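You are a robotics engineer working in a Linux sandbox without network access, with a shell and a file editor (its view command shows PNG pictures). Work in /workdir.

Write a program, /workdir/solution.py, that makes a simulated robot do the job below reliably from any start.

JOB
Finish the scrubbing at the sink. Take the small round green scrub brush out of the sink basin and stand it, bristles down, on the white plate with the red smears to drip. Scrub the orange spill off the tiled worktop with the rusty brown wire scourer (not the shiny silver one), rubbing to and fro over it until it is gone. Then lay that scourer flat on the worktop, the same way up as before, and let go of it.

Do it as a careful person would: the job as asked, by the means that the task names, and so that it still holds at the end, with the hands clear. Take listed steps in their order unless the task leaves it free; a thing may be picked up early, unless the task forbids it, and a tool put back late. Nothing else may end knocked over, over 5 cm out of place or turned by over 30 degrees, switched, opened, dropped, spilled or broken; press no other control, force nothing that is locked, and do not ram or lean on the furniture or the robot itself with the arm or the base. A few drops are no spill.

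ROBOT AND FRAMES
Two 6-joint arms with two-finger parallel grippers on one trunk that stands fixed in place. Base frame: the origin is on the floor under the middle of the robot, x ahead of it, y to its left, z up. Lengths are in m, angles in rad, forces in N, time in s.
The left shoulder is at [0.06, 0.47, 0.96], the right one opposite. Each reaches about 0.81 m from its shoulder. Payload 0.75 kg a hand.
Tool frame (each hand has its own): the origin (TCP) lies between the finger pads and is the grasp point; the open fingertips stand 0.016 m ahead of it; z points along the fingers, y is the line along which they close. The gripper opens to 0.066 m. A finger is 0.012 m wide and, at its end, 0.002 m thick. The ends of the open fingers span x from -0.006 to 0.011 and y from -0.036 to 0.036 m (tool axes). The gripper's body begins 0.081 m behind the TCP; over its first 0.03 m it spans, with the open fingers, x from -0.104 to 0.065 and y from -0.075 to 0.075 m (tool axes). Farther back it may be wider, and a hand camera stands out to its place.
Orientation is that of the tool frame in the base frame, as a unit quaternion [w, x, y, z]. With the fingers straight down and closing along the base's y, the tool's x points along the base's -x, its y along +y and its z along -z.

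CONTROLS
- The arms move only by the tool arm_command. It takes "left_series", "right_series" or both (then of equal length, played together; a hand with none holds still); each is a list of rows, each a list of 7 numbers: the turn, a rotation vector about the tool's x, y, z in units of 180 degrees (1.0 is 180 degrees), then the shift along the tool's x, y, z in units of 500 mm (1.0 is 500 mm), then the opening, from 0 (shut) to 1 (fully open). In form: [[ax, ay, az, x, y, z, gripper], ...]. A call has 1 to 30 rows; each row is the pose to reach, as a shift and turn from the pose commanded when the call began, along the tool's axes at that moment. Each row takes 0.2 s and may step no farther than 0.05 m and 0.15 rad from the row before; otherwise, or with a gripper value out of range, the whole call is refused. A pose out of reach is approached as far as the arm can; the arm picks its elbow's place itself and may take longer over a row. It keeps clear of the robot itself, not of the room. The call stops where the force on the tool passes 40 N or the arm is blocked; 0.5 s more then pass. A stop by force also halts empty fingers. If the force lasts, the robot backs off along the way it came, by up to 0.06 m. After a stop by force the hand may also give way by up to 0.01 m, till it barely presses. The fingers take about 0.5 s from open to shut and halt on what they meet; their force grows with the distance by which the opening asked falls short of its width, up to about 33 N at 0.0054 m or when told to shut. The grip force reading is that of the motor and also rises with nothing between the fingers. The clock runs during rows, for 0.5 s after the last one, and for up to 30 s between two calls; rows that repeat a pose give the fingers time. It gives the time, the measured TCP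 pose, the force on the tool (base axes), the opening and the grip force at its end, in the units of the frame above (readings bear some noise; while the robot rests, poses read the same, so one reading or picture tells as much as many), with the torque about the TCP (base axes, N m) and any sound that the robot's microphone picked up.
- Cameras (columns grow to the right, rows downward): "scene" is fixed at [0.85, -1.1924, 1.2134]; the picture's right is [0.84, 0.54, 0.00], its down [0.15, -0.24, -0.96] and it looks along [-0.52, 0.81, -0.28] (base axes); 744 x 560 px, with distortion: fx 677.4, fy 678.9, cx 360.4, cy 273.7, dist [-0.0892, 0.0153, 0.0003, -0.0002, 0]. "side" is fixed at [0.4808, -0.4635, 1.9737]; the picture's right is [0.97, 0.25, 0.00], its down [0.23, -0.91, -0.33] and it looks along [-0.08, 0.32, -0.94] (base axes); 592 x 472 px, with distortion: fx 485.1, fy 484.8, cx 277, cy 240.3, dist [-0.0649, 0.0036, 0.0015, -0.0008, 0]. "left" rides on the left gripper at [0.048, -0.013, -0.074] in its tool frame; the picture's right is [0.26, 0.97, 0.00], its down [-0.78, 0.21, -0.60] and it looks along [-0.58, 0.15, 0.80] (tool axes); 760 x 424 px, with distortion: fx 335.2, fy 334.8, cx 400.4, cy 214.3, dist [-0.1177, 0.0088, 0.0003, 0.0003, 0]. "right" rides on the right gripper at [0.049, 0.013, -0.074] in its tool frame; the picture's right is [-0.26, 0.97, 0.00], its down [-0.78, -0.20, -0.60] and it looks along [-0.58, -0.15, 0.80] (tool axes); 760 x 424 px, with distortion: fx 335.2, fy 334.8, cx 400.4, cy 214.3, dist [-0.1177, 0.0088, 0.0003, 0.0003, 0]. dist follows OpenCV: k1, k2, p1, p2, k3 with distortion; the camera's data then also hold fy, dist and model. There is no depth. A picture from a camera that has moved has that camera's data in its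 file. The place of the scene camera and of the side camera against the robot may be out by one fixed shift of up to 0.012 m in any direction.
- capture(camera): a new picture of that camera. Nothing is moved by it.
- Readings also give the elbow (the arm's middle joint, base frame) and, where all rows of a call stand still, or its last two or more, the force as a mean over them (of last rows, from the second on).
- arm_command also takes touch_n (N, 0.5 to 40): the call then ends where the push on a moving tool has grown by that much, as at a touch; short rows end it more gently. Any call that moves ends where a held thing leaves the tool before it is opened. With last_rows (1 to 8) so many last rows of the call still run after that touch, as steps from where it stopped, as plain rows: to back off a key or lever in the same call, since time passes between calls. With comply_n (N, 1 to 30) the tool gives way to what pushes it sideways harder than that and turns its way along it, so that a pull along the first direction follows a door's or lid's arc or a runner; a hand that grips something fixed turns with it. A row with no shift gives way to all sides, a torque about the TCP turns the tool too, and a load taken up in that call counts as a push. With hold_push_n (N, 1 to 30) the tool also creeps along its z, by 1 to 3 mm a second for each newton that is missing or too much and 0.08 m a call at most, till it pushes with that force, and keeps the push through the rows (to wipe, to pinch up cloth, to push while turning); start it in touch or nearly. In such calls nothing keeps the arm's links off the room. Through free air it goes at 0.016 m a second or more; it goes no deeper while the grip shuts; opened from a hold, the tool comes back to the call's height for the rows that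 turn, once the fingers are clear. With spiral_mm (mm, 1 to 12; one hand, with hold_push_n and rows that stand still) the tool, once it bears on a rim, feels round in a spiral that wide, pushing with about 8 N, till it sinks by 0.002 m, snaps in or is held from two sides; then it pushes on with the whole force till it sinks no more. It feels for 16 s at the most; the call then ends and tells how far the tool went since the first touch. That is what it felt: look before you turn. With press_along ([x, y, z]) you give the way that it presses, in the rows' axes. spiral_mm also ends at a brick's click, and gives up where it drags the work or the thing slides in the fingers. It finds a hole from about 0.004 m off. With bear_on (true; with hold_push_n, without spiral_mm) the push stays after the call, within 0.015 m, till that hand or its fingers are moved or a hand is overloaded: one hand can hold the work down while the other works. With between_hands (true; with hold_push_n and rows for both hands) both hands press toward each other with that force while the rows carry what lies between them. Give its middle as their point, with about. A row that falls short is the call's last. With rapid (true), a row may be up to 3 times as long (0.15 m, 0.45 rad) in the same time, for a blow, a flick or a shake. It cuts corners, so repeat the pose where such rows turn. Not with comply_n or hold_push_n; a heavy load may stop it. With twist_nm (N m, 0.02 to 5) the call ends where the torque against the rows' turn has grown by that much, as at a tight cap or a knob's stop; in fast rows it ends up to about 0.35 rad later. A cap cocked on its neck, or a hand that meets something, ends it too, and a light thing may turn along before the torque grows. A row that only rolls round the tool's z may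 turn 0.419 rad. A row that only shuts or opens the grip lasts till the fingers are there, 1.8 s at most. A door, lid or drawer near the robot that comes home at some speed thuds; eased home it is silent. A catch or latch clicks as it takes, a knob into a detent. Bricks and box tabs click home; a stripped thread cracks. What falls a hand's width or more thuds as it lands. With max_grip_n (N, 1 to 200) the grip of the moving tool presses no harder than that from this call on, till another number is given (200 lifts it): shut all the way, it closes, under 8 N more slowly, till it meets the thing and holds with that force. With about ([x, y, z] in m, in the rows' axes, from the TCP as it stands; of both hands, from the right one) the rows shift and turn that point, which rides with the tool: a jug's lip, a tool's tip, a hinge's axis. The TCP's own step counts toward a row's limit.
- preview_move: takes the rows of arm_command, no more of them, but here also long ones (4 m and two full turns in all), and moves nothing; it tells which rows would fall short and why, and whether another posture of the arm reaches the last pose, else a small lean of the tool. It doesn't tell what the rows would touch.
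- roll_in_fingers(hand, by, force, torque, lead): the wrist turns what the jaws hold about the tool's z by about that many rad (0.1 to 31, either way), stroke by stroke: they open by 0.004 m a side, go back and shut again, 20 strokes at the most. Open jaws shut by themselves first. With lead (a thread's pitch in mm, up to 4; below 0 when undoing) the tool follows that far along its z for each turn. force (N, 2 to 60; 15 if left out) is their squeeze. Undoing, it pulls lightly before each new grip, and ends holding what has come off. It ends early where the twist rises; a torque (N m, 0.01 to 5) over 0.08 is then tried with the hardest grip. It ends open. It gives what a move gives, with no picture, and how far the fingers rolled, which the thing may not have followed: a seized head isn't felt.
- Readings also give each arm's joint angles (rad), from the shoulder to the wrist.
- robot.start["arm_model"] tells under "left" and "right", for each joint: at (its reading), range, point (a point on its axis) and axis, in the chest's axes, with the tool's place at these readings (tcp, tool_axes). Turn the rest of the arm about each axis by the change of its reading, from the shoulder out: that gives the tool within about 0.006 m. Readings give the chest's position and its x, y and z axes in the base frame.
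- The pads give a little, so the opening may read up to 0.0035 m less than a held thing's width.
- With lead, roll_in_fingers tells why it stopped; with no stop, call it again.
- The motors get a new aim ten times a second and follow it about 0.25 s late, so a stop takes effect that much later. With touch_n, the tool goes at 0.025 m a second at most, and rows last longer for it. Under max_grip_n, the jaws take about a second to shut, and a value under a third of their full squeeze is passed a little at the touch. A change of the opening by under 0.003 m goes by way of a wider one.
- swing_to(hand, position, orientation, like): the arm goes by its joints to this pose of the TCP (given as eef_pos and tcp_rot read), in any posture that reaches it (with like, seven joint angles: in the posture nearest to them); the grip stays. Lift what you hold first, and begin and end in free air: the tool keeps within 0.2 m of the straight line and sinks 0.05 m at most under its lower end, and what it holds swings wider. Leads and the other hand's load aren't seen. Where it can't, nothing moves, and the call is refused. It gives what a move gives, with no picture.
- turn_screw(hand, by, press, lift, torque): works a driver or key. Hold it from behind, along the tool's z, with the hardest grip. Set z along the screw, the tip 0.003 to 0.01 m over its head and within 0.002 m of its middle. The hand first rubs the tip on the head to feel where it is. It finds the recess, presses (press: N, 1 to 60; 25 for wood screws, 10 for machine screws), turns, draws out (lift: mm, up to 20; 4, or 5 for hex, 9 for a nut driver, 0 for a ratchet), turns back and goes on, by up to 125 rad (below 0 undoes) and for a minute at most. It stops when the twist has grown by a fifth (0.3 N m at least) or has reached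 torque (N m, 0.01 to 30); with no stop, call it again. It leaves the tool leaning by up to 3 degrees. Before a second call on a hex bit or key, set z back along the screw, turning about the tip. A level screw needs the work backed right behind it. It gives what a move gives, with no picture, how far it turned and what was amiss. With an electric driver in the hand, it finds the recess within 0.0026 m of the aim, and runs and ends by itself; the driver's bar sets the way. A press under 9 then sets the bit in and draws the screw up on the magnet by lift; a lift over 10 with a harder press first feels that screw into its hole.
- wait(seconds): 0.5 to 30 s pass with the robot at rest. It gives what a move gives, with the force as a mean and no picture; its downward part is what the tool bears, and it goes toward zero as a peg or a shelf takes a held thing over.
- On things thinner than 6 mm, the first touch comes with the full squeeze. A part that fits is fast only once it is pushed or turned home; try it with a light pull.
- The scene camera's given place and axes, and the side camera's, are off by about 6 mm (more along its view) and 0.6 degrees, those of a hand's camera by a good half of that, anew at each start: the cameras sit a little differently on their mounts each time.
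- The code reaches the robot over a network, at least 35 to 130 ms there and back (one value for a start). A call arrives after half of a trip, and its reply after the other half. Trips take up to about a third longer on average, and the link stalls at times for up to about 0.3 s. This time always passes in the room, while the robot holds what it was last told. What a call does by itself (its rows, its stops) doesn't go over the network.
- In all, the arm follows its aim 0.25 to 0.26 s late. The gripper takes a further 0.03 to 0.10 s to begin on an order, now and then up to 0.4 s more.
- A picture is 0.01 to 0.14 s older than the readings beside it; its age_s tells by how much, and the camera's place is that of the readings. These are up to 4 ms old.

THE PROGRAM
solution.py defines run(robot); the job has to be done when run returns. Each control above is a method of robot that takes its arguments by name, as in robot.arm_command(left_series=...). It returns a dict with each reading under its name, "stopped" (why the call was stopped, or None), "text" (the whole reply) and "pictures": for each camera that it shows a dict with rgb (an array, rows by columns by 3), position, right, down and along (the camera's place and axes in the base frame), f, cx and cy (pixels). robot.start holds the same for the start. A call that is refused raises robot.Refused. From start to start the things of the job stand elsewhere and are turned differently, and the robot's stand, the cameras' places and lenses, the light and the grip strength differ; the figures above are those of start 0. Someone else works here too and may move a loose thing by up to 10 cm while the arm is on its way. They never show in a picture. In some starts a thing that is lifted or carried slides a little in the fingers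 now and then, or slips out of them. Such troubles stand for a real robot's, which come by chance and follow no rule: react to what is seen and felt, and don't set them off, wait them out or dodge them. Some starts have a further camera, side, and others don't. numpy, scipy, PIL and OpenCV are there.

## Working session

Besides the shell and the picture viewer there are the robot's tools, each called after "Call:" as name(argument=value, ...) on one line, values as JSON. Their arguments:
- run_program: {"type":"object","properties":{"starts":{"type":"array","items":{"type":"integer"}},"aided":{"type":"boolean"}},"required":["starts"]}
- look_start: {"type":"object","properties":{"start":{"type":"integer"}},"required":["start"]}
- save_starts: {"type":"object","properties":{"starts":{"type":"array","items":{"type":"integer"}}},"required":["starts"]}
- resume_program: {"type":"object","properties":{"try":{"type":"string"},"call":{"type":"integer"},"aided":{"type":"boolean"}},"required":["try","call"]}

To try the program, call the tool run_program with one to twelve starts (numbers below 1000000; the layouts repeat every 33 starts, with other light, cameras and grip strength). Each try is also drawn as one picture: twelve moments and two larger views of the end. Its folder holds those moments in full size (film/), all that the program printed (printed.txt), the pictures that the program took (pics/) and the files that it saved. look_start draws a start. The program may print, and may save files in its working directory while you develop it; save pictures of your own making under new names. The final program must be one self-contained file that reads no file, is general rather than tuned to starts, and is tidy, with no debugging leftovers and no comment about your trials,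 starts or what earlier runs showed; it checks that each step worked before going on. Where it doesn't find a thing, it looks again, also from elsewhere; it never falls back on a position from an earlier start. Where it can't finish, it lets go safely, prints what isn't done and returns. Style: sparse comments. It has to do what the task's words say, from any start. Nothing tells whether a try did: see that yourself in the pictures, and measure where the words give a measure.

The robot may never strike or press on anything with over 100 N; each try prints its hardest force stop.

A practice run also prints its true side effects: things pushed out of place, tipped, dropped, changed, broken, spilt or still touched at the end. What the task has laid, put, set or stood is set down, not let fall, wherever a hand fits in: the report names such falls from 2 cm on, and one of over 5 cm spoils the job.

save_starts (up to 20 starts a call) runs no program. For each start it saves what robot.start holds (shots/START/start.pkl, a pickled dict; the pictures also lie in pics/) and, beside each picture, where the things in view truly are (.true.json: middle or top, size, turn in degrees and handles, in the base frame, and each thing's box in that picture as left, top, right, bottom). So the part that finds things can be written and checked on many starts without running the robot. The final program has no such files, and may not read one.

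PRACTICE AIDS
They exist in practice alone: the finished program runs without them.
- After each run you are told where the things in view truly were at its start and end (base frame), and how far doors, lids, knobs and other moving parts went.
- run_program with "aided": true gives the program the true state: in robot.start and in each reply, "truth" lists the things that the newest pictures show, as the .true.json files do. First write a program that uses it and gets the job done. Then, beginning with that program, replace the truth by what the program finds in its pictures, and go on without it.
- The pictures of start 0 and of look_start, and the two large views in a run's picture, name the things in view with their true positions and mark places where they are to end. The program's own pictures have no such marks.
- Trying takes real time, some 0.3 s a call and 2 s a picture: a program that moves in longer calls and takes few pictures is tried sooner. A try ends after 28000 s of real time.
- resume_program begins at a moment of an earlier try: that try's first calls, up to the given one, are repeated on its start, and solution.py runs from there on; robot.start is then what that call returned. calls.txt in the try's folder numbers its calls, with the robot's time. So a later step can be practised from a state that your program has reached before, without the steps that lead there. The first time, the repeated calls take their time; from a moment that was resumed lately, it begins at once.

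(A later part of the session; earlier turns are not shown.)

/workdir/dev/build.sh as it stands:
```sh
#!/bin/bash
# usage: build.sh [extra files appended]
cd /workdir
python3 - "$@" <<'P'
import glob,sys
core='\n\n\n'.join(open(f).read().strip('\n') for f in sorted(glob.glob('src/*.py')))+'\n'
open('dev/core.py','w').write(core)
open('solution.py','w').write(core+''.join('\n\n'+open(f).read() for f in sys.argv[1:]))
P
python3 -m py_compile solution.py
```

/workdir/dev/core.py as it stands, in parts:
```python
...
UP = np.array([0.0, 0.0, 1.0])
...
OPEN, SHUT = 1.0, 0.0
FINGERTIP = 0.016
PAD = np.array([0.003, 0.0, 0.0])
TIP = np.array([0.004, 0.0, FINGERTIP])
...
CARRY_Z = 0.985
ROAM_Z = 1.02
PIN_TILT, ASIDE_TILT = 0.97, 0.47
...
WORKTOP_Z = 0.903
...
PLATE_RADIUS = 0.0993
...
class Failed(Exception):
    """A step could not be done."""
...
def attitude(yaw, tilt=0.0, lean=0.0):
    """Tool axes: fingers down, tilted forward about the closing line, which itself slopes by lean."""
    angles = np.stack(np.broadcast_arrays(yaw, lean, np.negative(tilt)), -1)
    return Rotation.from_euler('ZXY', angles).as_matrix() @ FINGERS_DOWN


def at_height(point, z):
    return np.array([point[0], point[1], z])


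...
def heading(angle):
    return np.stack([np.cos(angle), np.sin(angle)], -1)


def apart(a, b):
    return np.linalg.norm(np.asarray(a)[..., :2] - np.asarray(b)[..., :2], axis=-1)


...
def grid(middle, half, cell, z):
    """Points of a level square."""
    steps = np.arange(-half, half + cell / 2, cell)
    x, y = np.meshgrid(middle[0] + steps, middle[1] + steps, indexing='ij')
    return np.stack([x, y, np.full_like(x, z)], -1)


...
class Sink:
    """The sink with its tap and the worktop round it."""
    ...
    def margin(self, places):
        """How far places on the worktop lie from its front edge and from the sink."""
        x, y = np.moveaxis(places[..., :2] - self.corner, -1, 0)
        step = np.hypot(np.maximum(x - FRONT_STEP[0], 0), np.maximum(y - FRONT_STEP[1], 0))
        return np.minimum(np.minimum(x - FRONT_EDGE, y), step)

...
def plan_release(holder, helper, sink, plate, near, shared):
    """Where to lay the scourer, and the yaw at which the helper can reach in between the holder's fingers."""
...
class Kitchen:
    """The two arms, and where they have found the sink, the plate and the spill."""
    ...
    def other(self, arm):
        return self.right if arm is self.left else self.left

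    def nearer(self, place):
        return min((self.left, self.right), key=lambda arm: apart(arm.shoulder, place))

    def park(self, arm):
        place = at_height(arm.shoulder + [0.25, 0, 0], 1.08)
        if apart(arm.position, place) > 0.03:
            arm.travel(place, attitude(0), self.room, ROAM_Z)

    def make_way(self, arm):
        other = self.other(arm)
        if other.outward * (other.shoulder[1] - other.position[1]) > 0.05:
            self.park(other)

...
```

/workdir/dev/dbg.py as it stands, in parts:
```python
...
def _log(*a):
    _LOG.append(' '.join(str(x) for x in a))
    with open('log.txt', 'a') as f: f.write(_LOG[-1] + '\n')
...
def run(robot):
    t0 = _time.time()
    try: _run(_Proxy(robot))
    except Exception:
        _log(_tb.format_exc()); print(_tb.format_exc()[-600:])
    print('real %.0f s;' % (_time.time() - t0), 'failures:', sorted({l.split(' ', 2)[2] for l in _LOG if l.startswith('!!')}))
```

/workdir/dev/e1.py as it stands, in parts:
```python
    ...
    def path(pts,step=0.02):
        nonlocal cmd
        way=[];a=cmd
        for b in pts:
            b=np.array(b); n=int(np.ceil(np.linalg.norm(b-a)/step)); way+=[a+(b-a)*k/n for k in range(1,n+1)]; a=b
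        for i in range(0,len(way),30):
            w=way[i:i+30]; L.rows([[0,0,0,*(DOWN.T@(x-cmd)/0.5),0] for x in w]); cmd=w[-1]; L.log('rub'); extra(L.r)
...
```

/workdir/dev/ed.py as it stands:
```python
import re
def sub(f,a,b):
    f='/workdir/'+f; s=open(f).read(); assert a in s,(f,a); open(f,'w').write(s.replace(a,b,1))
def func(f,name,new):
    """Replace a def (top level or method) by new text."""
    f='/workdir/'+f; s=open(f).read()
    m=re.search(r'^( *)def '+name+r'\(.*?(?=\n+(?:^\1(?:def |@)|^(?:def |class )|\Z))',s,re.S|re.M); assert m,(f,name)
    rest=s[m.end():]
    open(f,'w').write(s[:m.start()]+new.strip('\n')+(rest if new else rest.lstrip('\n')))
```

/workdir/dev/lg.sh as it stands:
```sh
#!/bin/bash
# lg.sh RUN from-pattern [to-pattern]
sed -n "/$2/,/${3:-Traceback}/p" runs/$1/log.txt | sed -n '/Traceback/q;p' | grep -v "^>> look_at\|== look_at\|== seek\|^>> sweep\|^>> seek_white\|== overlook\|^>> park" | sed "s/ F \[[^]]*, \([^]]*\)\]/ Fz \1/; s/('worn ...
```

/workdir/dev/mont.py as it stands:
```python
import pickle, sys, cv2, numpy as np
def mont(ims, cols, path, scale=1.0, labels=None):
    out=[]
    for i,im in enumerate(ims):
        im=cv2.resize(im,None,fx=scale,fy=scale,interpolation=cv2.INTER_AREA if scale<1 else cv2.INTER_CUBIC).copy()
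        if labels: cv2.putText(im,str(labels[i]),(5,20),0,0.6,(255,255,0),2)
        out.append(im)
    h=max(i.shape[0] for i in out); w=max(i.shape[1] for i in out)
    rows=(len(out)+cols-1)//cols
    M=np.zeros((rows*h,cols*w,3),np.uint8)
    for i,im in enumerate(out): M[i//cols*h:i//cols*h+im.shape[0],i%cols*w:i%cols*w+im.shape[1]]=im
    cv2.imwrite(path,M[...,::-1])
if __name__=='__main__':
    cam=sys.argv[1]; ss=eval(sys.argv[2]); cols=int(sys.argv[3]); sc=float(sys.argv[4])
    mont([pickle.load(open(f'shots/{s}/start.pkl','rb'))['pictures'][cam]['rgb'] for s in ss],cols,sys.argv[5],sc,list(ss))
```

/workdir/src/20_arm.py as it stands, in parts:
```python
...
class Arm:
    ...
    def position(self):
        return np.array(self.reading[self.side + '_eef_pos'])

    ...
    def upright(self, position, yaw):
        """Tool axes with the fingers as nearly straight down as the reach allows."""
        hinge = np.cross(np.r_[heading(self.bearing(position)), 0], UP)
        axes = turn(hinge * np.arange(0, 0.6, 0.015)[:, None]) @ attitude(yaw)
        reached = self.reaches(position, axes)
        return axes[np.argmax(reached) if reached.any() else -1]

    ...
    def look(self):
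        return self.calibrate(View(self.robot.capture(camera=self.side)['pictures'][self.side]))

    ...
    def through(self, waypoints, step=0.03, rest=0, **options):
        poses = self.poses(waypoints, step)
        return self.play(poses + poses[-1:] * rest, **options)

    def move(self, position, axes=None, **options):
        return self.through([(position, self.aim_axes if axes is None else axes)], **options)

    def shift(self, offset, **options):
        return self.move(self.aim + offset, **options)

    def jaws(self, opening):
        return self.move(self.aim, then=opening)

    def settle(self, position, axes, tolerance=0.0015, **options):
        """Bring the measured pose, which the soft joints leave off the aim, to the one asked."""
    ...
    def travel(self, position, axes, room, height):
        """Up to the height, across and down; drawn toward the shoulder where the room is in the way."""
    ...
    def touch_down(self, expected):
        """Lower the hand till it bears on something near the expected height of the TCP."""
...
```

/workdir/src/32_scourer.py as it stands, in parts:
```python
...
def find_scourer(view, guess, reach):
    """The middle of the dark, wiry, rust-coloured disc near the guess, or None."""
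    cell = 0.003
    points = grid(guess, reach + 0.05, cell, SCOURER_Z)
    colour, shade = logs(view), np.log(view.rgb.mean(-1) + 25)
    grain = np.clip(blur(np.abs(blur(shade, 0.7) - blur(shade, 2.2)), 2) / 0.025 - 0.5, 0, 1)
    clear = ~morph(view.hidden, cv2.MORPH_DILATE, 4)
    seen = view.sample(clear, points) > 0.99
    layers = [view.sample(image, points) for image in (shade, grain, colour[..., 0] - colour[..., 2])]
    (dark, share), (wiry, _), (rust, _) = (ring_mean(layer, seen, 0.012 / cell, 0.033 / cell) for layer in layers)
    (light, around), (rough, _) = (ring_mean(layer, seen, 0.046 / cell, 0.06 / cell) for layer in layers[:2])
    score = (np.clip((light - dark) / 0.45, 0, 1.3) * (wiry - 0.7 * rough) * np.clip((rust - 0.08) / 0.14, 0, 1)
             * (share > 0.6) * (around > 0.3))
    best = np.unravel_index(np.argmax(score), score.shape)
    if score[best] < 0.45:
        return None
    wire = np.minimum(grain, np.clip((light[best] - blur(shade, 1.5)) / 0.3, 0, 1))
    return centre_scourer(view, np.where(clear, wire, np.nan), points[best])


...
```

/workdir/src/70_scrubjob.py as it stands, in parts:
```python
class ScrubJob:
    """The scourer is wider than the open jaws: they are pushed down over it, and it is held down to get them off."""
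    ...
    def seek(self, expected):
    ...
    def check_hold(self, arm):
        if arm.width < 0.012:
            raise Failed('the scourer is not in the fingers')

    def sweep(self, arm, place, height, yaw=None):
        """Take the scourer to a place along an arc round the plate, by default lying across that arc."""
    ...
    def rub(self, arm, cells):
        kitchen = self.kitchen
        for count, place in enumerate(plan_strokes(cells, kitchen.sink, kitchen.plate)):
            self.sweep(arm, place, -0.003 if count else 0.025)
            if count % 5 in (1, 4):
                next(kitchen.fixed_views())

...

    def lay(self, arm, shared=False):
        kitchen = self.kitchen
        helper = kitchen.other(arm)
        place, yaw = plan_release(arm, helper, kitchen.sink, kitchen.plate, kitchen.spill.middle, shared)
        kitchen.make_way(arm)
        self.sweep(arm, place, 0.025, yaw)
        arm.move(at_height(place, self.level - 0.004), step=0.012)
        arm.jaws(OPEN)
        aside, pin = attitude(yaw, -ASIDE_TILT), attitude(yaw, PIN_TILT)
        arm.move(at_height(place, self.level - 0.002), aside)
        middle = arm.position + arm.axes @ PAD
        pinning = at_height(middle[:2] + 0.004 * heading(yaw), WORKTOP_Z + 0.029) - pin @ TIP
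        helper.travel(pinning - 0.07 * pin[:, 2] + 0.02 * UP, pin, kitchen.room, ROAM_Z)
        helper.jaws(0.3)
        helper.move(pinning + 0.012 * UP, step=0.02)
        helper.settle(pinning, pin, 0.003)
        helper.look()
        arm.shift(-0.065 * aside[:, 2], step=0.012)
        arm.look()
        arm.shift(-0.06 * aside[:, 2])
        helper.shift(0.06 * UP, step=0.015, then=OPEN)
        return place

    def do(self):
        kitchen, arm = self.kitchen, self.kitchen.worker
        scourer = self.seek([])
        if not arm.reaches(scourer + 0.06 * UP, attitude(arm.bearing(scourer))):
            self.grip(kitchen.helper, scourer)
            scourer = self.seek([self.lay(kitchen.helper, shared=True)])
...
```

```bash
cd /workdir/dev && python3 - <<'P'
from ed import *
S='src/70_scrubjob.py'
func(S,'grip','''
    def feel_worktop(self, arm, scourer):
        """The height of the TCP at which the fingertips touch the worktop beside the scourer."""
        kitchen = self.kitchen
        spots = scourer[:2] + 0.085 * heading(np.linspace(0, 2 * np.pi, 24, endpoint=False))
        crowded = ((apart(spots, kitchen.plate) < PLATE_RADIUS + 0.055) * 1.0 + (kitchen.sink.margin(spots) < 0.04)
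                   + 0.5 * (apart(spots[:, None], kitchen.spill.cells).min(1) < 0.04))
        spot = spots[np.argmin(crowded + apart(spots, kitchen.spill.middle))]
        above = at_height(spot, WORKTOP_Z + 0.04)
        arm.travel(above, arm.upright(above, -arm.outward * np.pi / 2), kitchen.room, CARRY_Z)
        if not arm.touch_down(WORKTOP_Z + FINGERTIP):
            raise Failed('the worktop was not felt')
        return arm.position[2]

    def grip(self, arm, scourer):
        kitchen = self.kitchen
        kitchen.make_way(arm)
        self.level = self.feel_worktop(arm, scourer)
        axes = arm.upright(scourer + 0.05 * UP, -arm.outward * np.pi / 2)

        def over(height):
            return at_height(scourer - axes @ TIP, self.level + height)

        arm.travel(over(0.065), axes, kitchen.room, CARRY_Z)
        for _ in range(5):
            view = arm.look()
            view.position -= UP * (self.level - FINGERTIP - WORKTOP_Z)
            scourer = find_scourer(view, scourer, 0.12)
            if scourer is None:
                raise Failed('the scourer is no longer where it was')
            if apart(arm.position, over(0)) < 0.0025 and arm.position[2] < over(0.055)[2]:
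                break
            arm.settle(over(0.045), axes, 0.002)
            arm.through([(arm.aim + 0.02 * UP, arm.aim_axes), (arm.aim - 0.005 * UP, arm.aim_axes)])
        arm.shift(over(0.016) - arm.position, step=0.01)
        for _ in range(3):
            arm.shift((over(0.005) - arm.position) * [0.5, 0.5, 1], step=0.005)
            if arm.position[2] < over(0.0068)[2]:
                break
        arm.look()
        arm.jaws(SHUT)
        arm.look()
        low = at_height(arm.position, self.level - 0.006)
        arm.through([(low + axes[:, 1] * offset, axes) for offset in (0, 0.012, -0.012, 0.012, -0.012, 0)], step=0.012)
        self.check_hold(arm)
        arm.look()
''')
func(S,'lay','''
    def lay(self, arm, shared=False):
        kitchen = self.kitchen
        helper = kitchen.other(arm)
        place, yaw = plan_release(arm, helper, kitchen.sink, kitchen.plate, kitchen.spill.middle, shared)
        kitchen.make_way(arm)
        self.sweep(arm, place, 0.02, yaw)
        arm.move(at_height(place, self.level - 0.004), step=0.012)
        arm.jaws(OPEN)
        aside, pin = attitude(yaw, -ASIDE_TILT), attitude(yaw, PIN_TILT)
        arm.move(at_height(place, self.level - 0.002), aside)
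        arm.look()
        middle = arm.position + arm.axes @ PAD
        pinning = at_height(middle[:2], WORKTOP_Z + 0.029) - pin @ TIP
        helper.travel(pinning - 0.07 * pin[:, 2] + 0.02 * UP, pin, kitchen.room, ROAM_Z)
        helper.look()
        helper.jaws(0.3)
        helper.move(pinning + 0.015 * UP, step=0.02)
        helper.settle(pinning + 0.02 * UP, pin, 0.005)
        helper.shift((pinning[2] - helper.position[2]) * UP, step=0.01)
        helper.shift(min(pinning[2] - helper.position[2], 0) * UP, step=0.01)
        helper.look()
        arm.shift(-0.08 * aside[:, 2], step=0.012)
        arm.look()
        arm.shift(-0.05 * aside[:, 2])
        helper.shift(0.06 * UP, step=0.015, then=OPEN)
        return place
''')
sub('src/32_scourer.py',"* (share > 0.6) * (around > 0.3))","* (share > 0.6) * (around > 0.3) * (apart(points, guess) < reach))")
P
cat > e6.py <<'P'
def _setup(robot):
    T={t['name']:np.array(t['centre']) for t in robot.start['truth'] if 'centre' in t}
    k=Kitchen(robot); P=T['side plate'][:2]; k.plate=P; k.sink=Sink(P+[-0.16,-0.145])
    k.worker=k.nearer(P-[0,0.02]); k.helper=k.other(k.worker)
    class S: middle=P+[-0.165,-0.005]; plate=P
    g=grid(S.middle,0.08,0.005,0).reshape(-1,3); S.cells=g[apart(g,S.middle)<0.068][:,:2]; k.spill=S
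    return k,T
def _run(robot):
    k,T=_setup(robot); job=ScrubJob(k); arm=k.left; place=T['worn rusty scourer']
    for i in range(4):
        job.grip(arm,job.seek([place]))
        if i==0 and arm is k.worker: job.rub(arm,k.spill.cells)
        place=job.lay(arm,arm is not k.worker); arm=k.worker
    job.seek([place])
P
cd .. && dev/build.sh dev/dbg.py dev/e6.py
```

```text
(no output)
```

Call:
run_program(starts=[9,32,22,4], aided=true)

```text
start 9: the program ran to its end; ended at 29 s after 22 calls; force stops 0; side effects: old scourer tipped; old scourer is still touched; picture: runs/022_start9/film.png
truly, at the start (base frame, m): palm scrub brush middle [0.501, -0.174, 0.723], turned 27.0 degrees; side plate middle [0.55, 0.12, 0.913], turned -90.0 degrees; worn rusty scourer middle [0.382, 0.295, 0.92], turned 27.0 degrees; cereal bowl middle [0.6, 0.5, 0.937], turned -90.0 degrees; dish brush middle [0.685, 0.275, 0.923], turned -86.0 degrees; top drawer middle [0.552, 0.32, 0.767], slid to 0.0 (shut 0.0, open 0.64); mug middle [0.785, 0.33, 0.95], turned -120.0 degrees; tumbler middle [0.76, 0.46, 0.949], turned -90.0 degrees; steel scourer middle [0.78, 0.17, 0.92], turned -90.0 degrees
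truly, at the end (base frame, m): palm scrub brush middle [0.501, -0.174, 0.723], turned 27.0 degrees; side plate middle [0.55, 0.12, 0.913], turned -90.0 degrees; worn rusty scourer middle [0.354, 0.189, 0.967]; top drawer middle [0.552, 0.32, 0.767], slid to 0.0 (shut 0.0, open 0.64); dish brush middle [0.685, 0.275, 0.923], turned -86.0 degrees; cereal bowl middle [0.6, 0.5, 0.937], turned -90.0 degrees; steel scourer middle [0.78, 0.17, 0.92], turned -90.0 degrees
truly, parts that move: top drawer slides from 0 (shut) to 640 (open) mm: 0 at the start, 0 to 0 on the way, 0 at the end; second drawer slides from 0 (shut) to 640 (open) mm: 0 at the start, 0 to 0 on the way, 0 at the end
     ~~~~~~~^^^^^^^^^^^^^^^^^^^
  File "solution.py", line 1194, in g
    try: r = f(*a, **k)
             ~^^^^^^^^^
  File "solution.py", line 1108, in rub
    self.sweep(arm, place, -0.003 if count else 0.025)
    ~~~~~~~~~~^^^^^^^^^^^^^^^^^^^^^^^^^^^^^^^^^^^^^^^^
  File "solution.py", line 1194, in g
    try: r = f(*a, **k)
             ~^^^^^^^^^
  File "solution.py", line 1103, in sweep
    self.check_hold(arm)
    ~~~~~~~~~~~~~~~^^^^^
  File "solution.py", line 1092, in check_hold
    raise Failed('the scourer is not in the fingers')
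<run_path>.Failed: the scourer is not in the fingers

real 62 s; failures: ['the scourer is not in the fingers']

start 32: the program ran to its end; ended at 24 s after 18 calls; force stops 0; side effects: old scourer is still touched; picture: runs/022_start32/film.png
truly, at the start (base frame, m): palm scrub brush middle [0.649, -0.415, 0.723], turned 32.0 degrees; side plate middle [0.55, -0.08, 0.913], turned -90.0 degrees; worn rusty scourer middle [0.393, 0.157, 0.92], turned 139.0 degrees; tiled worktop top [0.62, 0.57, 0.903], turned -90.0 degrees; top drawer middle [0.552, 0.12, 0.767], slid to 0.0 (shut 0.0, open 0.64); cereal bowl middle [0.6, 0.3, 0.937], turned -90.0 degrees; dish brush middle [0.685, 0.075, 0.923], turned -86.0 degrees
truly, at the end (base frame, m): palm scrub brush middle [0.649, -0.415, 0.723], turned 32.0 degrees; side plate middle [0.55, -0.08, 0.913], turned -90.0 degrees; worn rusty scourer middle [0.409, 0.167, 0.921]; top drawer middle [0.552, 0.12, 0.767], slid to 0.0 (shut 0.0, open 0.64); cereal bowl middle [0.6, 0.3, 0.937], turned -90.0 degrees; dish brush middle [0.685, 0.075, 0.923], turned -86.0 degrees; second drawer middle [0.552, 0.12, 0.614], slid to 0.0 (shut 0.0, open 0.64); tumbler middle [0.76, 0.26, 0.949], turned -90.0 degrees; rubber sink stopper middle [0.37, 0.55, 0.917], turned -90.0 degrees; mug middle [0.785, 0.13, 0.95], turned -120.0 degrees; steel scourer middle [0.78, -0.03, 0.92], turned -90.0 degrees; fork middle [0.745, 0.45, 0.914], turned -88.0 degrees
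truly, parts that move: top drawer slides from 0 (shut) to 640 (open) mm: 0 at the start, 0 to 0 on the way, 0 at the end; second drawer slides from 0 (shut) to 640 (open) mm: 0 at the start, 0 to 0 on the way, 0 at the end
Traceback (most recent call last):
  File "solution.py", line 1230, in run
    try: _run(_Proxy(robot))
         ~~~~^^^^^^^^^^^^^^^
  File "solution.py", line 1246, in _run
    job.grip(arm,job.seek([place]))
    ~~~~~~~~^^^^^^^^^^^^^^^^^^^^^^^
  File "solution.py", line 1194, in g
    try: r = f(*a, **k)
             ~^^^^^^^^^
  File "solution.py", line 1087, in grip
    self.check_hold(arm)
    ~~~~~~~~~~~~~~~^^^^^
  File "solution.py", line 1092, in check_hold
    raise Failed('the scourer is not in the fingers')
<run_path>.Failed: the scourer is not in the fingers

real 49 s; failures: ['the scourer is not in the fingers']

start 22: the program ran to its end; ended at 29 s after 20 calls; force stops 0; side effects: none; picture: runs/022_start22/film.png
truly, at the start (base frame, m): palm scrub brush middle [0.533, -0.184, 0.723], turned -2.0 degrees; side plate middle [0.55, 0.12, 0.913], turned -90.0 degrees; worn rusty scourer middle [0.449, 0.326, 0.92], turned 167.0 degrees; dish brush middle [0.685, 0.275, 0.923], turned -86.0 degrees; top drawer middle [0.552, 0.32, 0.767], slid to 0.0 (shut 0.0, open 0.64)
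truly, at the end (base frame, m): palm scrub brush middle [0.533, -0.184, 0.723], turned -2.0 degrees; side plate middle [0.55, 0.12, 0.913], turned -90.0 degrees; worn rusty scourer middle [0.302, 0.333, 0.921]; top drawer middle [0.552, 0.32, 0.767], slid to 0.0 (shut 0.0, open 0.64); cereal bowl middle [0.6, 0.5, 0.937], turned -90.0 degrees; dish brush middle [0.685, 0.275, 0.923], turned -86.0 degrees; mug middle [0.785, 0.33, 0.95], turned -120.0 degrees; tumbler middle [0.76, 0.46, 0.949], turned -90.0 degrees; steel scourer middle [0.78, 0.17, 0.92], turned -90.0 degrees; rubber sink stopper middle [0.37, 0.75, 0.917], turned -90.0 degrees; fork middle [0.745, 0.65, 0.914], turned -88.0 degrees
truly, parts that move: top drawer slides from 0 (shut) to 640 (open) mm: 0 at the start, 0 to 0 on the way, 0 at the end; second drawer slides from 0 (shut) to 640 (open) mm: 0 at the start, 0 to 0 on the way, 0 at the end
     ~~~~~~~^^^^^^^^^^^^^^^^^^^
  File "solution.py", line 1194, in g
    try: r = f(*a, **k)
             ~^^^^^^^^^
  File "solution.py", line 1108, in rub
    self.sweep(arm, place, -0.003 if count else 0.025)
    ~~~~~~~~~~^^^^^^^^^^^^^^^^^^^^^^^^^^^^^^^^^^^^^^^^
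  File "solution.py", line 1194, in g
    try: r = f(*a, **k)
             ~^^^^^^^^^
  File "solution.py", line 1103, in sweep
    self.check_hold(arm)
    ~~~~~~~~~~~~~~~^^^^^
  File "solution.py", line 1092, in check_hold
    raise Failed('the scourer is not in the fingers')
<run_path>.Failed: the scourer is not in the fingers

real 56 s; failures: ['the scourer is not in the fingers']

start 4: the program ran to its end; ended at 27 s after 20 calls; force stops 0; side effects: old scourer tipped; picture: runs/022_start4/film.png
truly, at the start (base frame, m): palm scrub brush middle [0.526, -0.195, 0.723], turned -39.0 degrees; side plate middle [0.55, 0.22, 0.913], turned -90.0 degrees; worn rusty scourer middle [0.429, 0.398, 0.92], turned -95.0 degrees; cereal bowl middle [0.6, 0.6, 0.937], turned -90.0 degrees; dish brush middle [0.685, 0.375, 0.923], turned -86.0 degrees; top drawer middle [0.552, 0.42, 0.767], slid to 0.0 (shut 0.0, open 0.64)
truly, at the end (base frame, m): palm scrub brush middle [0.526, -0.195, 0.723], turned -39.0 degrees; side plate middle [0.55, 0.22, 0.913], turned -90.0 degrees; worn rusty scourer middle [0.382, 0.376, 0.921]; top drawer middle [0.552, 0.42, 0.767], slid to 0.0 (shut 0.0, open 0.64); dish brush middle [0.685, 0.375, 0.923], turned -86.0 degrees; cereal bowl middle [0.6, 0.6, 0.937], turned -90.0 degrees; steel scourer middle [0.78, 0.27, 0.92], turned -90.0 degrees
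truly, parts that move: top drawer slides from 0 (shut) to 640 (open) mm: 0 at the start, 0 to 0 on the way, 0 at the end
     ~~~~~~~^^^^^^^^^^^^^^^^^^^
  File "solution.py", line 1194, in g
    try: r = f(*a, **k)
             ~^^^^^^^^^
  File "solution.py", line 1108, in rub
    self.sweep(arm, place, -0.003 if count else 0.025)
    ~~~~~~~~~~^^^^^^^^^^^^^^^^^^^^^^^^^^^^^^^^^^^^^^^^
  File "solution.py", line 1194, in g
    try: r = f(*a, **k)
             ~^^^^^^^^^
  File "solution.py", line 1103, in sweep
    self.check_hold(arm)
    ~~~~~~~~~~~~~~~^^^^^
  File "solution.py", line 1092, in check_hold
    raise Failed('the scourer is not in the fingers')
<run_path>.Failed: the scourer is not in the fingers

real 62 s; failures: ['the scourer is not in the fingers']
```

```bash
cd /workdir && cat > dev/ls.sh <<'P'
#!/bin/bash
/workdir/dev/lg.sh "$@" | sed 's/B\[[^)]*)//; s/ lag [^]]*\]//; s/ t[0-9.]* \[/ [/; s/^#[0-9]* //' | grep -v "^!! \(rub\|do\)" | cut -c1-90
P
chmod +x dev/ls.sh; sed -i 's/_log(_tb.format_exc()); print(_tb.format_exc()\[-600:\])/_log(_tb.format_exc()); print(_tb.format_exc()[-500:] if "Failed" not in _tb.format_exc()[-150:] else "")/' dev/dbg.py
for s in 9 32 22 4; do echo "=== $s"; grep "== feel" runs/022_start$s/log.txt; dev/ls.sh 022_start$s '== feel' | tail -n 13; done; ls runs/022_start9/pics/*left.png | xargs -n1 basename | tr '\n' ' '
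cat > dev/last.py <<'P'
import sys,glob
from common import *
x0,y0,x1,y1=map(int,sys.argv[3].split(','))
n=int(sys.argv[1])
fs=[f for p in sys.argv[4:] for f in sorted(glob.glob(f'/workdir/runs/{p}*.png'))[-n:]]
mont([np.ascontiguousarray((255*(cv2.imread(f)[y0:y1,x0:x1,::-1]/255)**0.7).astype(np.uint8)) for f in fs],n,'/workdir/dev/m1.jpg',float(sys.argv[2]),[f.split('start')[1].split('/')[0]+':'+os.path.basename(f)[:3] for f in fs])
P
cd dev; python3 last.py 4 0.7 220,0,660,340 022_start{9,32,22,4}'/pics/*left'
```

```text
=== 9
   == feel_worktop 0.9201
pic left  S[.382 .295 .92] 27.0)
   == find_scourer [.3812 .2956 .9205]
l n3 [.3823 .2914 .9409] <y-90 t1 l1> Fz 8.2 w .0659 .1  
l n4 [.3821 .2912 .9294] <y-90 t1 l1> Fz 12.1 w .0659 .1  
l n1 [.3807 .2921 .9205] <y-90 t1 l1> Fz 7.4 w .0659 .0  
pic left  S[.373 .288 .938]
l n1 [.3764 .2921 .9197] <y-90 t0 l0> Fz 9.9 w .0135 29.8 {'then': .0} 
pic left  S[.376 .286 .938]
l n9 [.3757 .2928 .9199] <y-90 t0 l1> Fz -.9 w .0127 28.0  
pic left  S[.375 .286 .938]
>> rub left arr(577 2)
l n14 [.3517 .1959 .9487] <y-21 t0 l0> Fz -4.2 w .0113 32.3  
!! sweep the scourer is not in the fingers
=== 32
   == feel_worktop 0.949
l n1 [.3911 .1659 .9942] <y-90 t0 l-0> Fz 3.9 w .066 .1  
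l n2 [.3911 .1664 .9933] <y-90 t1 l0> Fz 5.0 w .066 .0  
pic left  S[.393 .157 .92] 139.0)
   == find_scourer [.3916 .1715 .9205]
l n3 [.3908 .1673 .9709] <y-90 t1 l1> Fz 4.1 w .066 .0  
l n4 [.3922 .1678 .96] <y-90 t2 l2> Fz 5.9 w .066 .1  
l n2 [.3926 .1674 .9565] <y-90 t2 l2> Fz 6.5 w .066 .1  
l n1 [.392 .1677 .9538] <y-90 t2 l2> Fz 6.9 w .066 .1  
pic left  S[.393 .157 .92] 139.0)
l n1 [.3916 .1681 .9516] <y-90 t2 l2> Fz 3.4 w .0023 4.0 {'then': .0} 
pic left  S[.405 .163 .922]
l n9 [.3895 .1676 .9461] <y-90 t1 l0> Fz -.3 w .0016 1.1  
!! grip the scourer is not in the fingers
=== 22
   == feel_worktop 0.92
pic left  S[.449 .326 .92] 167.0)
   == find_scourer [.4485 .3261 .9205]
l n4 [.4489 .3225 .9449] <y-90 t1 l2> Fz 6.9 w .066 .0  
l n4 [.4499 .3219 .9297] <y-90 t1 l3> Fz 12.7 w .066 .0  
l n1 [.4496 .3216 .9265] <y-90 t1 l3> Fz 14.8 w .066 .1  
pic left  S[.449 .325 .918]
l n1 [.4497 .321 .9266] <y-90 t1 l3> Fz 17.1 w .0182 29.0 {'then': .0} 
pic left  S[.45 .324 .918]
l n9 [.4511 .3194 .9285] <y-90 t1 l2> Fz 10.6 w .0173 27.4  
pic left  S[.451 .323 .919]
>> rub left arr(577 2)
l n18 [.4317 .3076 .9418] <y-80 t0 l-1> Fz -4.0 w .0 .0  row 6: the held thing left the to
!! sweep the scourer is not in the fingers
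=== 4
   == feel_worktop 0.9194
pic left  S[.429 .398 .92] -95.0)
   == find_scourer [.4287 .394 .9205]
l n3 [.4298 .3904 .9365] <y-89 t0 l0> Fz 9.5 w .0659 .1  
l n3 [.4294 .3905 .9271] <y-89 t0 l0> Fz 12.5 w .0659 .1  
l n1 [.43 .3906 .9249] <y-89 t0 l0> Fz 14.4 w .0659 .0  
pic left  S[.431 .397 .917]
l n1 [.43 .3902 .9237] <y-89 t0 l1> Fz 11.9 w .0267 19.6 {'then': .0} 
pic left  S[.43 .397 .917]
l n9 [.4314 .3896 .9217] <y-90 t0 l1> Fz 5.5 w .0252 19.5  
pic left  S[.432 .397 .918]
>> rub left arr(577 2)
l n14 [.3604 .3038 .9488] <y-27 t0 l0> Fz .7 w .0 17.0  row 14: the held thing left the to
!! sweep the scourer is not in the fingers
000_left.png 004_left.png 010_left.png 016_left.png 020_left.png 023_left.png 025_left.png 
```

View /workdir/dev/m1.jpg

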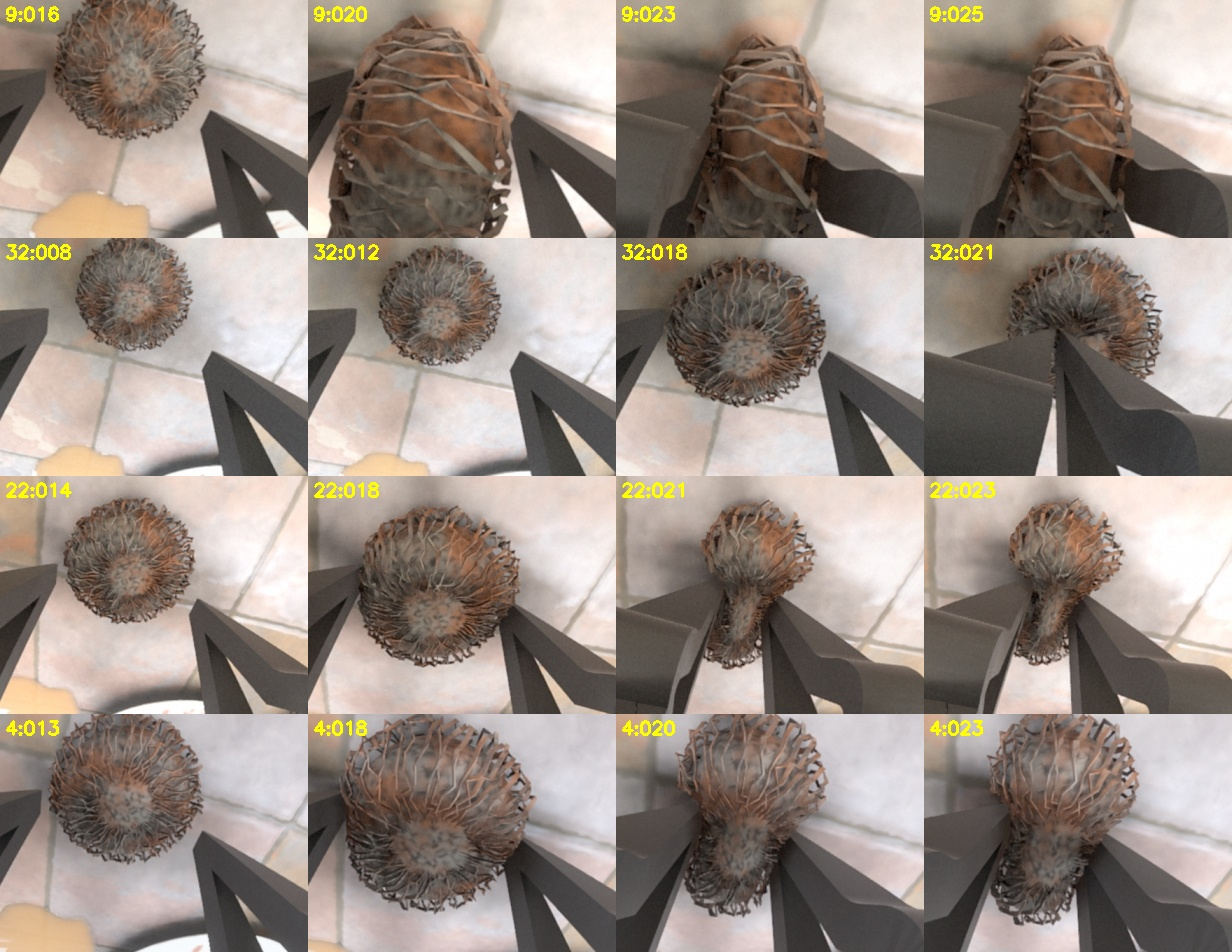

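```bash
cd /workdir && cat > dev/setup.py <<'P'
def _setup(robot,P=None):
    T={t['name']:np.array(t['centre']) for t in robot.start.get('truth') or [] if 'centre' in t}
    k=Kitchen(robot); P=T['side plate'][:2] if P is None else np.array(P); k.plate=P; k.sink=Sink(P+[-0.16,-0.145])
    k.worker=k.nearer(P-[0,0.02]); k.helper=k.other(k.worker)
    class S: middle=P+[-0.165,-0.005]; plate=P
    g=grid(S.middle,0.08,0.005,0).reshape(-1,3); S.cells=g[apart(g,S.middle)<0.068][:,:2]; k.spill=S
    return k,T
P
cat > dev/e7.py <<'P'
def _run(robot):
    k,T=_setup(robot); job=ScrubJob(k); arm,helper=k.left,k.right
    mode='pin' if T['palm scrub brush'][0] in (0.501,0.526) else 'side'; _log('@',mode)
    scene=lambda: robot.capture(camera='scene')
    sc=job.seek([T['worn rusty scourer']])
    place,yaw=plan_release(arm,helper,k.sink,k.plate,k.spill.middle,False)
    axes=attitude(yaw); back=np.r_[heading(yaw),0]
    arm.travel(at_height(sc+0.045*back,0.96),axes,k.room,CARRY_Z); arm.look()
    arm.move(at_height(arm.aim,0.922),step=0.015); arm.touch_down(0.919); job.level=level=arm.position[2]
    arm.move(at_height(sc+0.02*back,level),step=0.015)
    arm.move(at_height(place,level)+0.024*back,step=0.015); arm.look()
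    middle=arm.position-0.024*back; pin=attitude(yaw,PIN_TILT)
    if mode=='pin':
        arm.move(arm.aim+0.003*back,attitude(yaw,-0.3))
        pinning=at_height(middle-0.006*back,WORKTOP_Z+0.027)-pin@TIP
    else:
        pin=attitude(yaw,0.85); pinning=at_height(middle-0.046*back,WORKTOP_Z+0.014)-pin@TIP
    helper.travel(pinning-0.06*pin[:,2]+0.02*UP,pin,k.room,ROAM_Z); helper.jaws(0.35)
    helper.move(pinning+0.015*UP,step=0.02); helper.settle(pinning+0.02*UP,pin,0.005)
    for _ in range(2): helper.shift(min(pinning[2]-helper.position[2],0)*UP,step=0.01)
    scene(); arm.look()
    for d in (0.012,0.008,0.006) if mode=='pin' else (0.02,0.01,0.008):
        arm.shift(-d*back,step=0.005); arm.look()
    scene()
    helper.shift(0.03*UP-0.06*pin[:,2],step=0.015); arm.look()
    arm.move(arm.aim+0.004*UP,axes); arm.look(); scene()
    arm.jaws(SHUT); arm.look(); scene()
    k.park(helper)
    job.rub(arm,k.spill.cells); arm.look()
    job.seek([job.lay(arm)])
P
dev/build.sh dev/dbg.py dev/setup.py dev/e7.py
```

```text
(no output)
```

Call:
run_program(starts=[9,22], aided=true)

```text
start 9: the program ran to its end; ended at 47 s after 36 calls; force stops 0; side effects: none; picture: runs/023_start9/film.png
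truly, at the start (base frame, m): palm scrub brush middle [0.501, -0.174, 0.723], turned 27.0 degrees; side plate middle [0.55, 0.12, 0.913], turned -90.0 degrees; worn rusty scourer middle [0.382, 0.295, 0.92], turned 27.0 degrees; cereal bowl middle [0.6, 0.5, 0.937], turned -90.0 degrees; dish brush middle [0.685, 0.275, 0.923], turned -86.0 degrees; top drawer middle [0.552, 0.32, 0.767], slid to 0.0 (shut 0.0, open 0.64); mug middle [0.785, 0.33, 0.95], turned -120.0 degrees; tumbler middle [0.76, 0.46, 0.949], turned -90.0 degrees; steel scourer middle [0.78, 0.17, 0.92], turned -90.0 degrees
truly, at the end (base frame, m): palm scrub brush middle [0.501, -0.174, 0.723], turned 27.0 degrees; side plate middle [0.55, 0.12, 0.913], turned -90.0 degrees; worn rusty scourer middle [0.327, 0.124, 0.92]; top drawer middle [0.552, 0.32, 0.767], slid to 0.0 (shut 0.0, open 0.64); dish brush middle [0.685, 0.275, 0.923], turned -86.0 degrees; cereal bowl middle [0.6, 0.5, 0.937], turned -90.0 degrees; steel scourer middle [0.78, 0.17, 0.92], turned -90.0 degrees
truly, parts that move: top drawer slides from 0 (shut) to 640 (open) mm: 0 at the start, 0 to 0 on the way, 0 at the end; second drawer slides from 0 (shut) to 640 (open) mm: 0 at the start, 0 to 0 on the way, 0 at the end

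real 127 s; failures: ['the scourer is not in the fingers']

start 22: the program ran to its end; ended at 129 s after 84 calls; force stops 0; side effects: none; picture: runs/023_start22/film.png
truly, at the start (base frame, m): palm scrub brush middle [0.533, -0.184, 0.723], turned -2.0 degrees; side plate middle [0.55, 0.12, 0.913], turned -90.0 degrees; worn rusty scourer middle [0.449, 0.326, 0.92], turned 167.0 degrees; dish brush middle [0.685, 0.275, 0.923], turned -86.0 degrees; top drawer middle [0.552, 0.32, 0.767], slid to 0.0 (shut 0.0, open 0.64)
truly, at the end (base frame, m): palm scrub brush middle [0.533, -0.184, 0.723], turned -2.0 degrees; side plate middle [0.552, 0.118, 0.913], turned -87.0 degrees; worn rusty scourer middle [0.378, 0.162, 0.92]; dish brush middle [0.685, 0.275, 0.923], turned -86.0 degrees; top drawer middle [0.552, 0.32, 0.767], slid to 0.0 (shut 0.0, open 0.64)
truly, parts that move: top drawer slides from 0 (shut) to 640 (open) mm: 0 at the start, 0 to 0 on the way, 0 at the end; second drawer slides from 0 (shut) to 640 (open) mm: 0 at the start, 0 to 0 on the way, 0 at the end
real 373 s; failures: []
```

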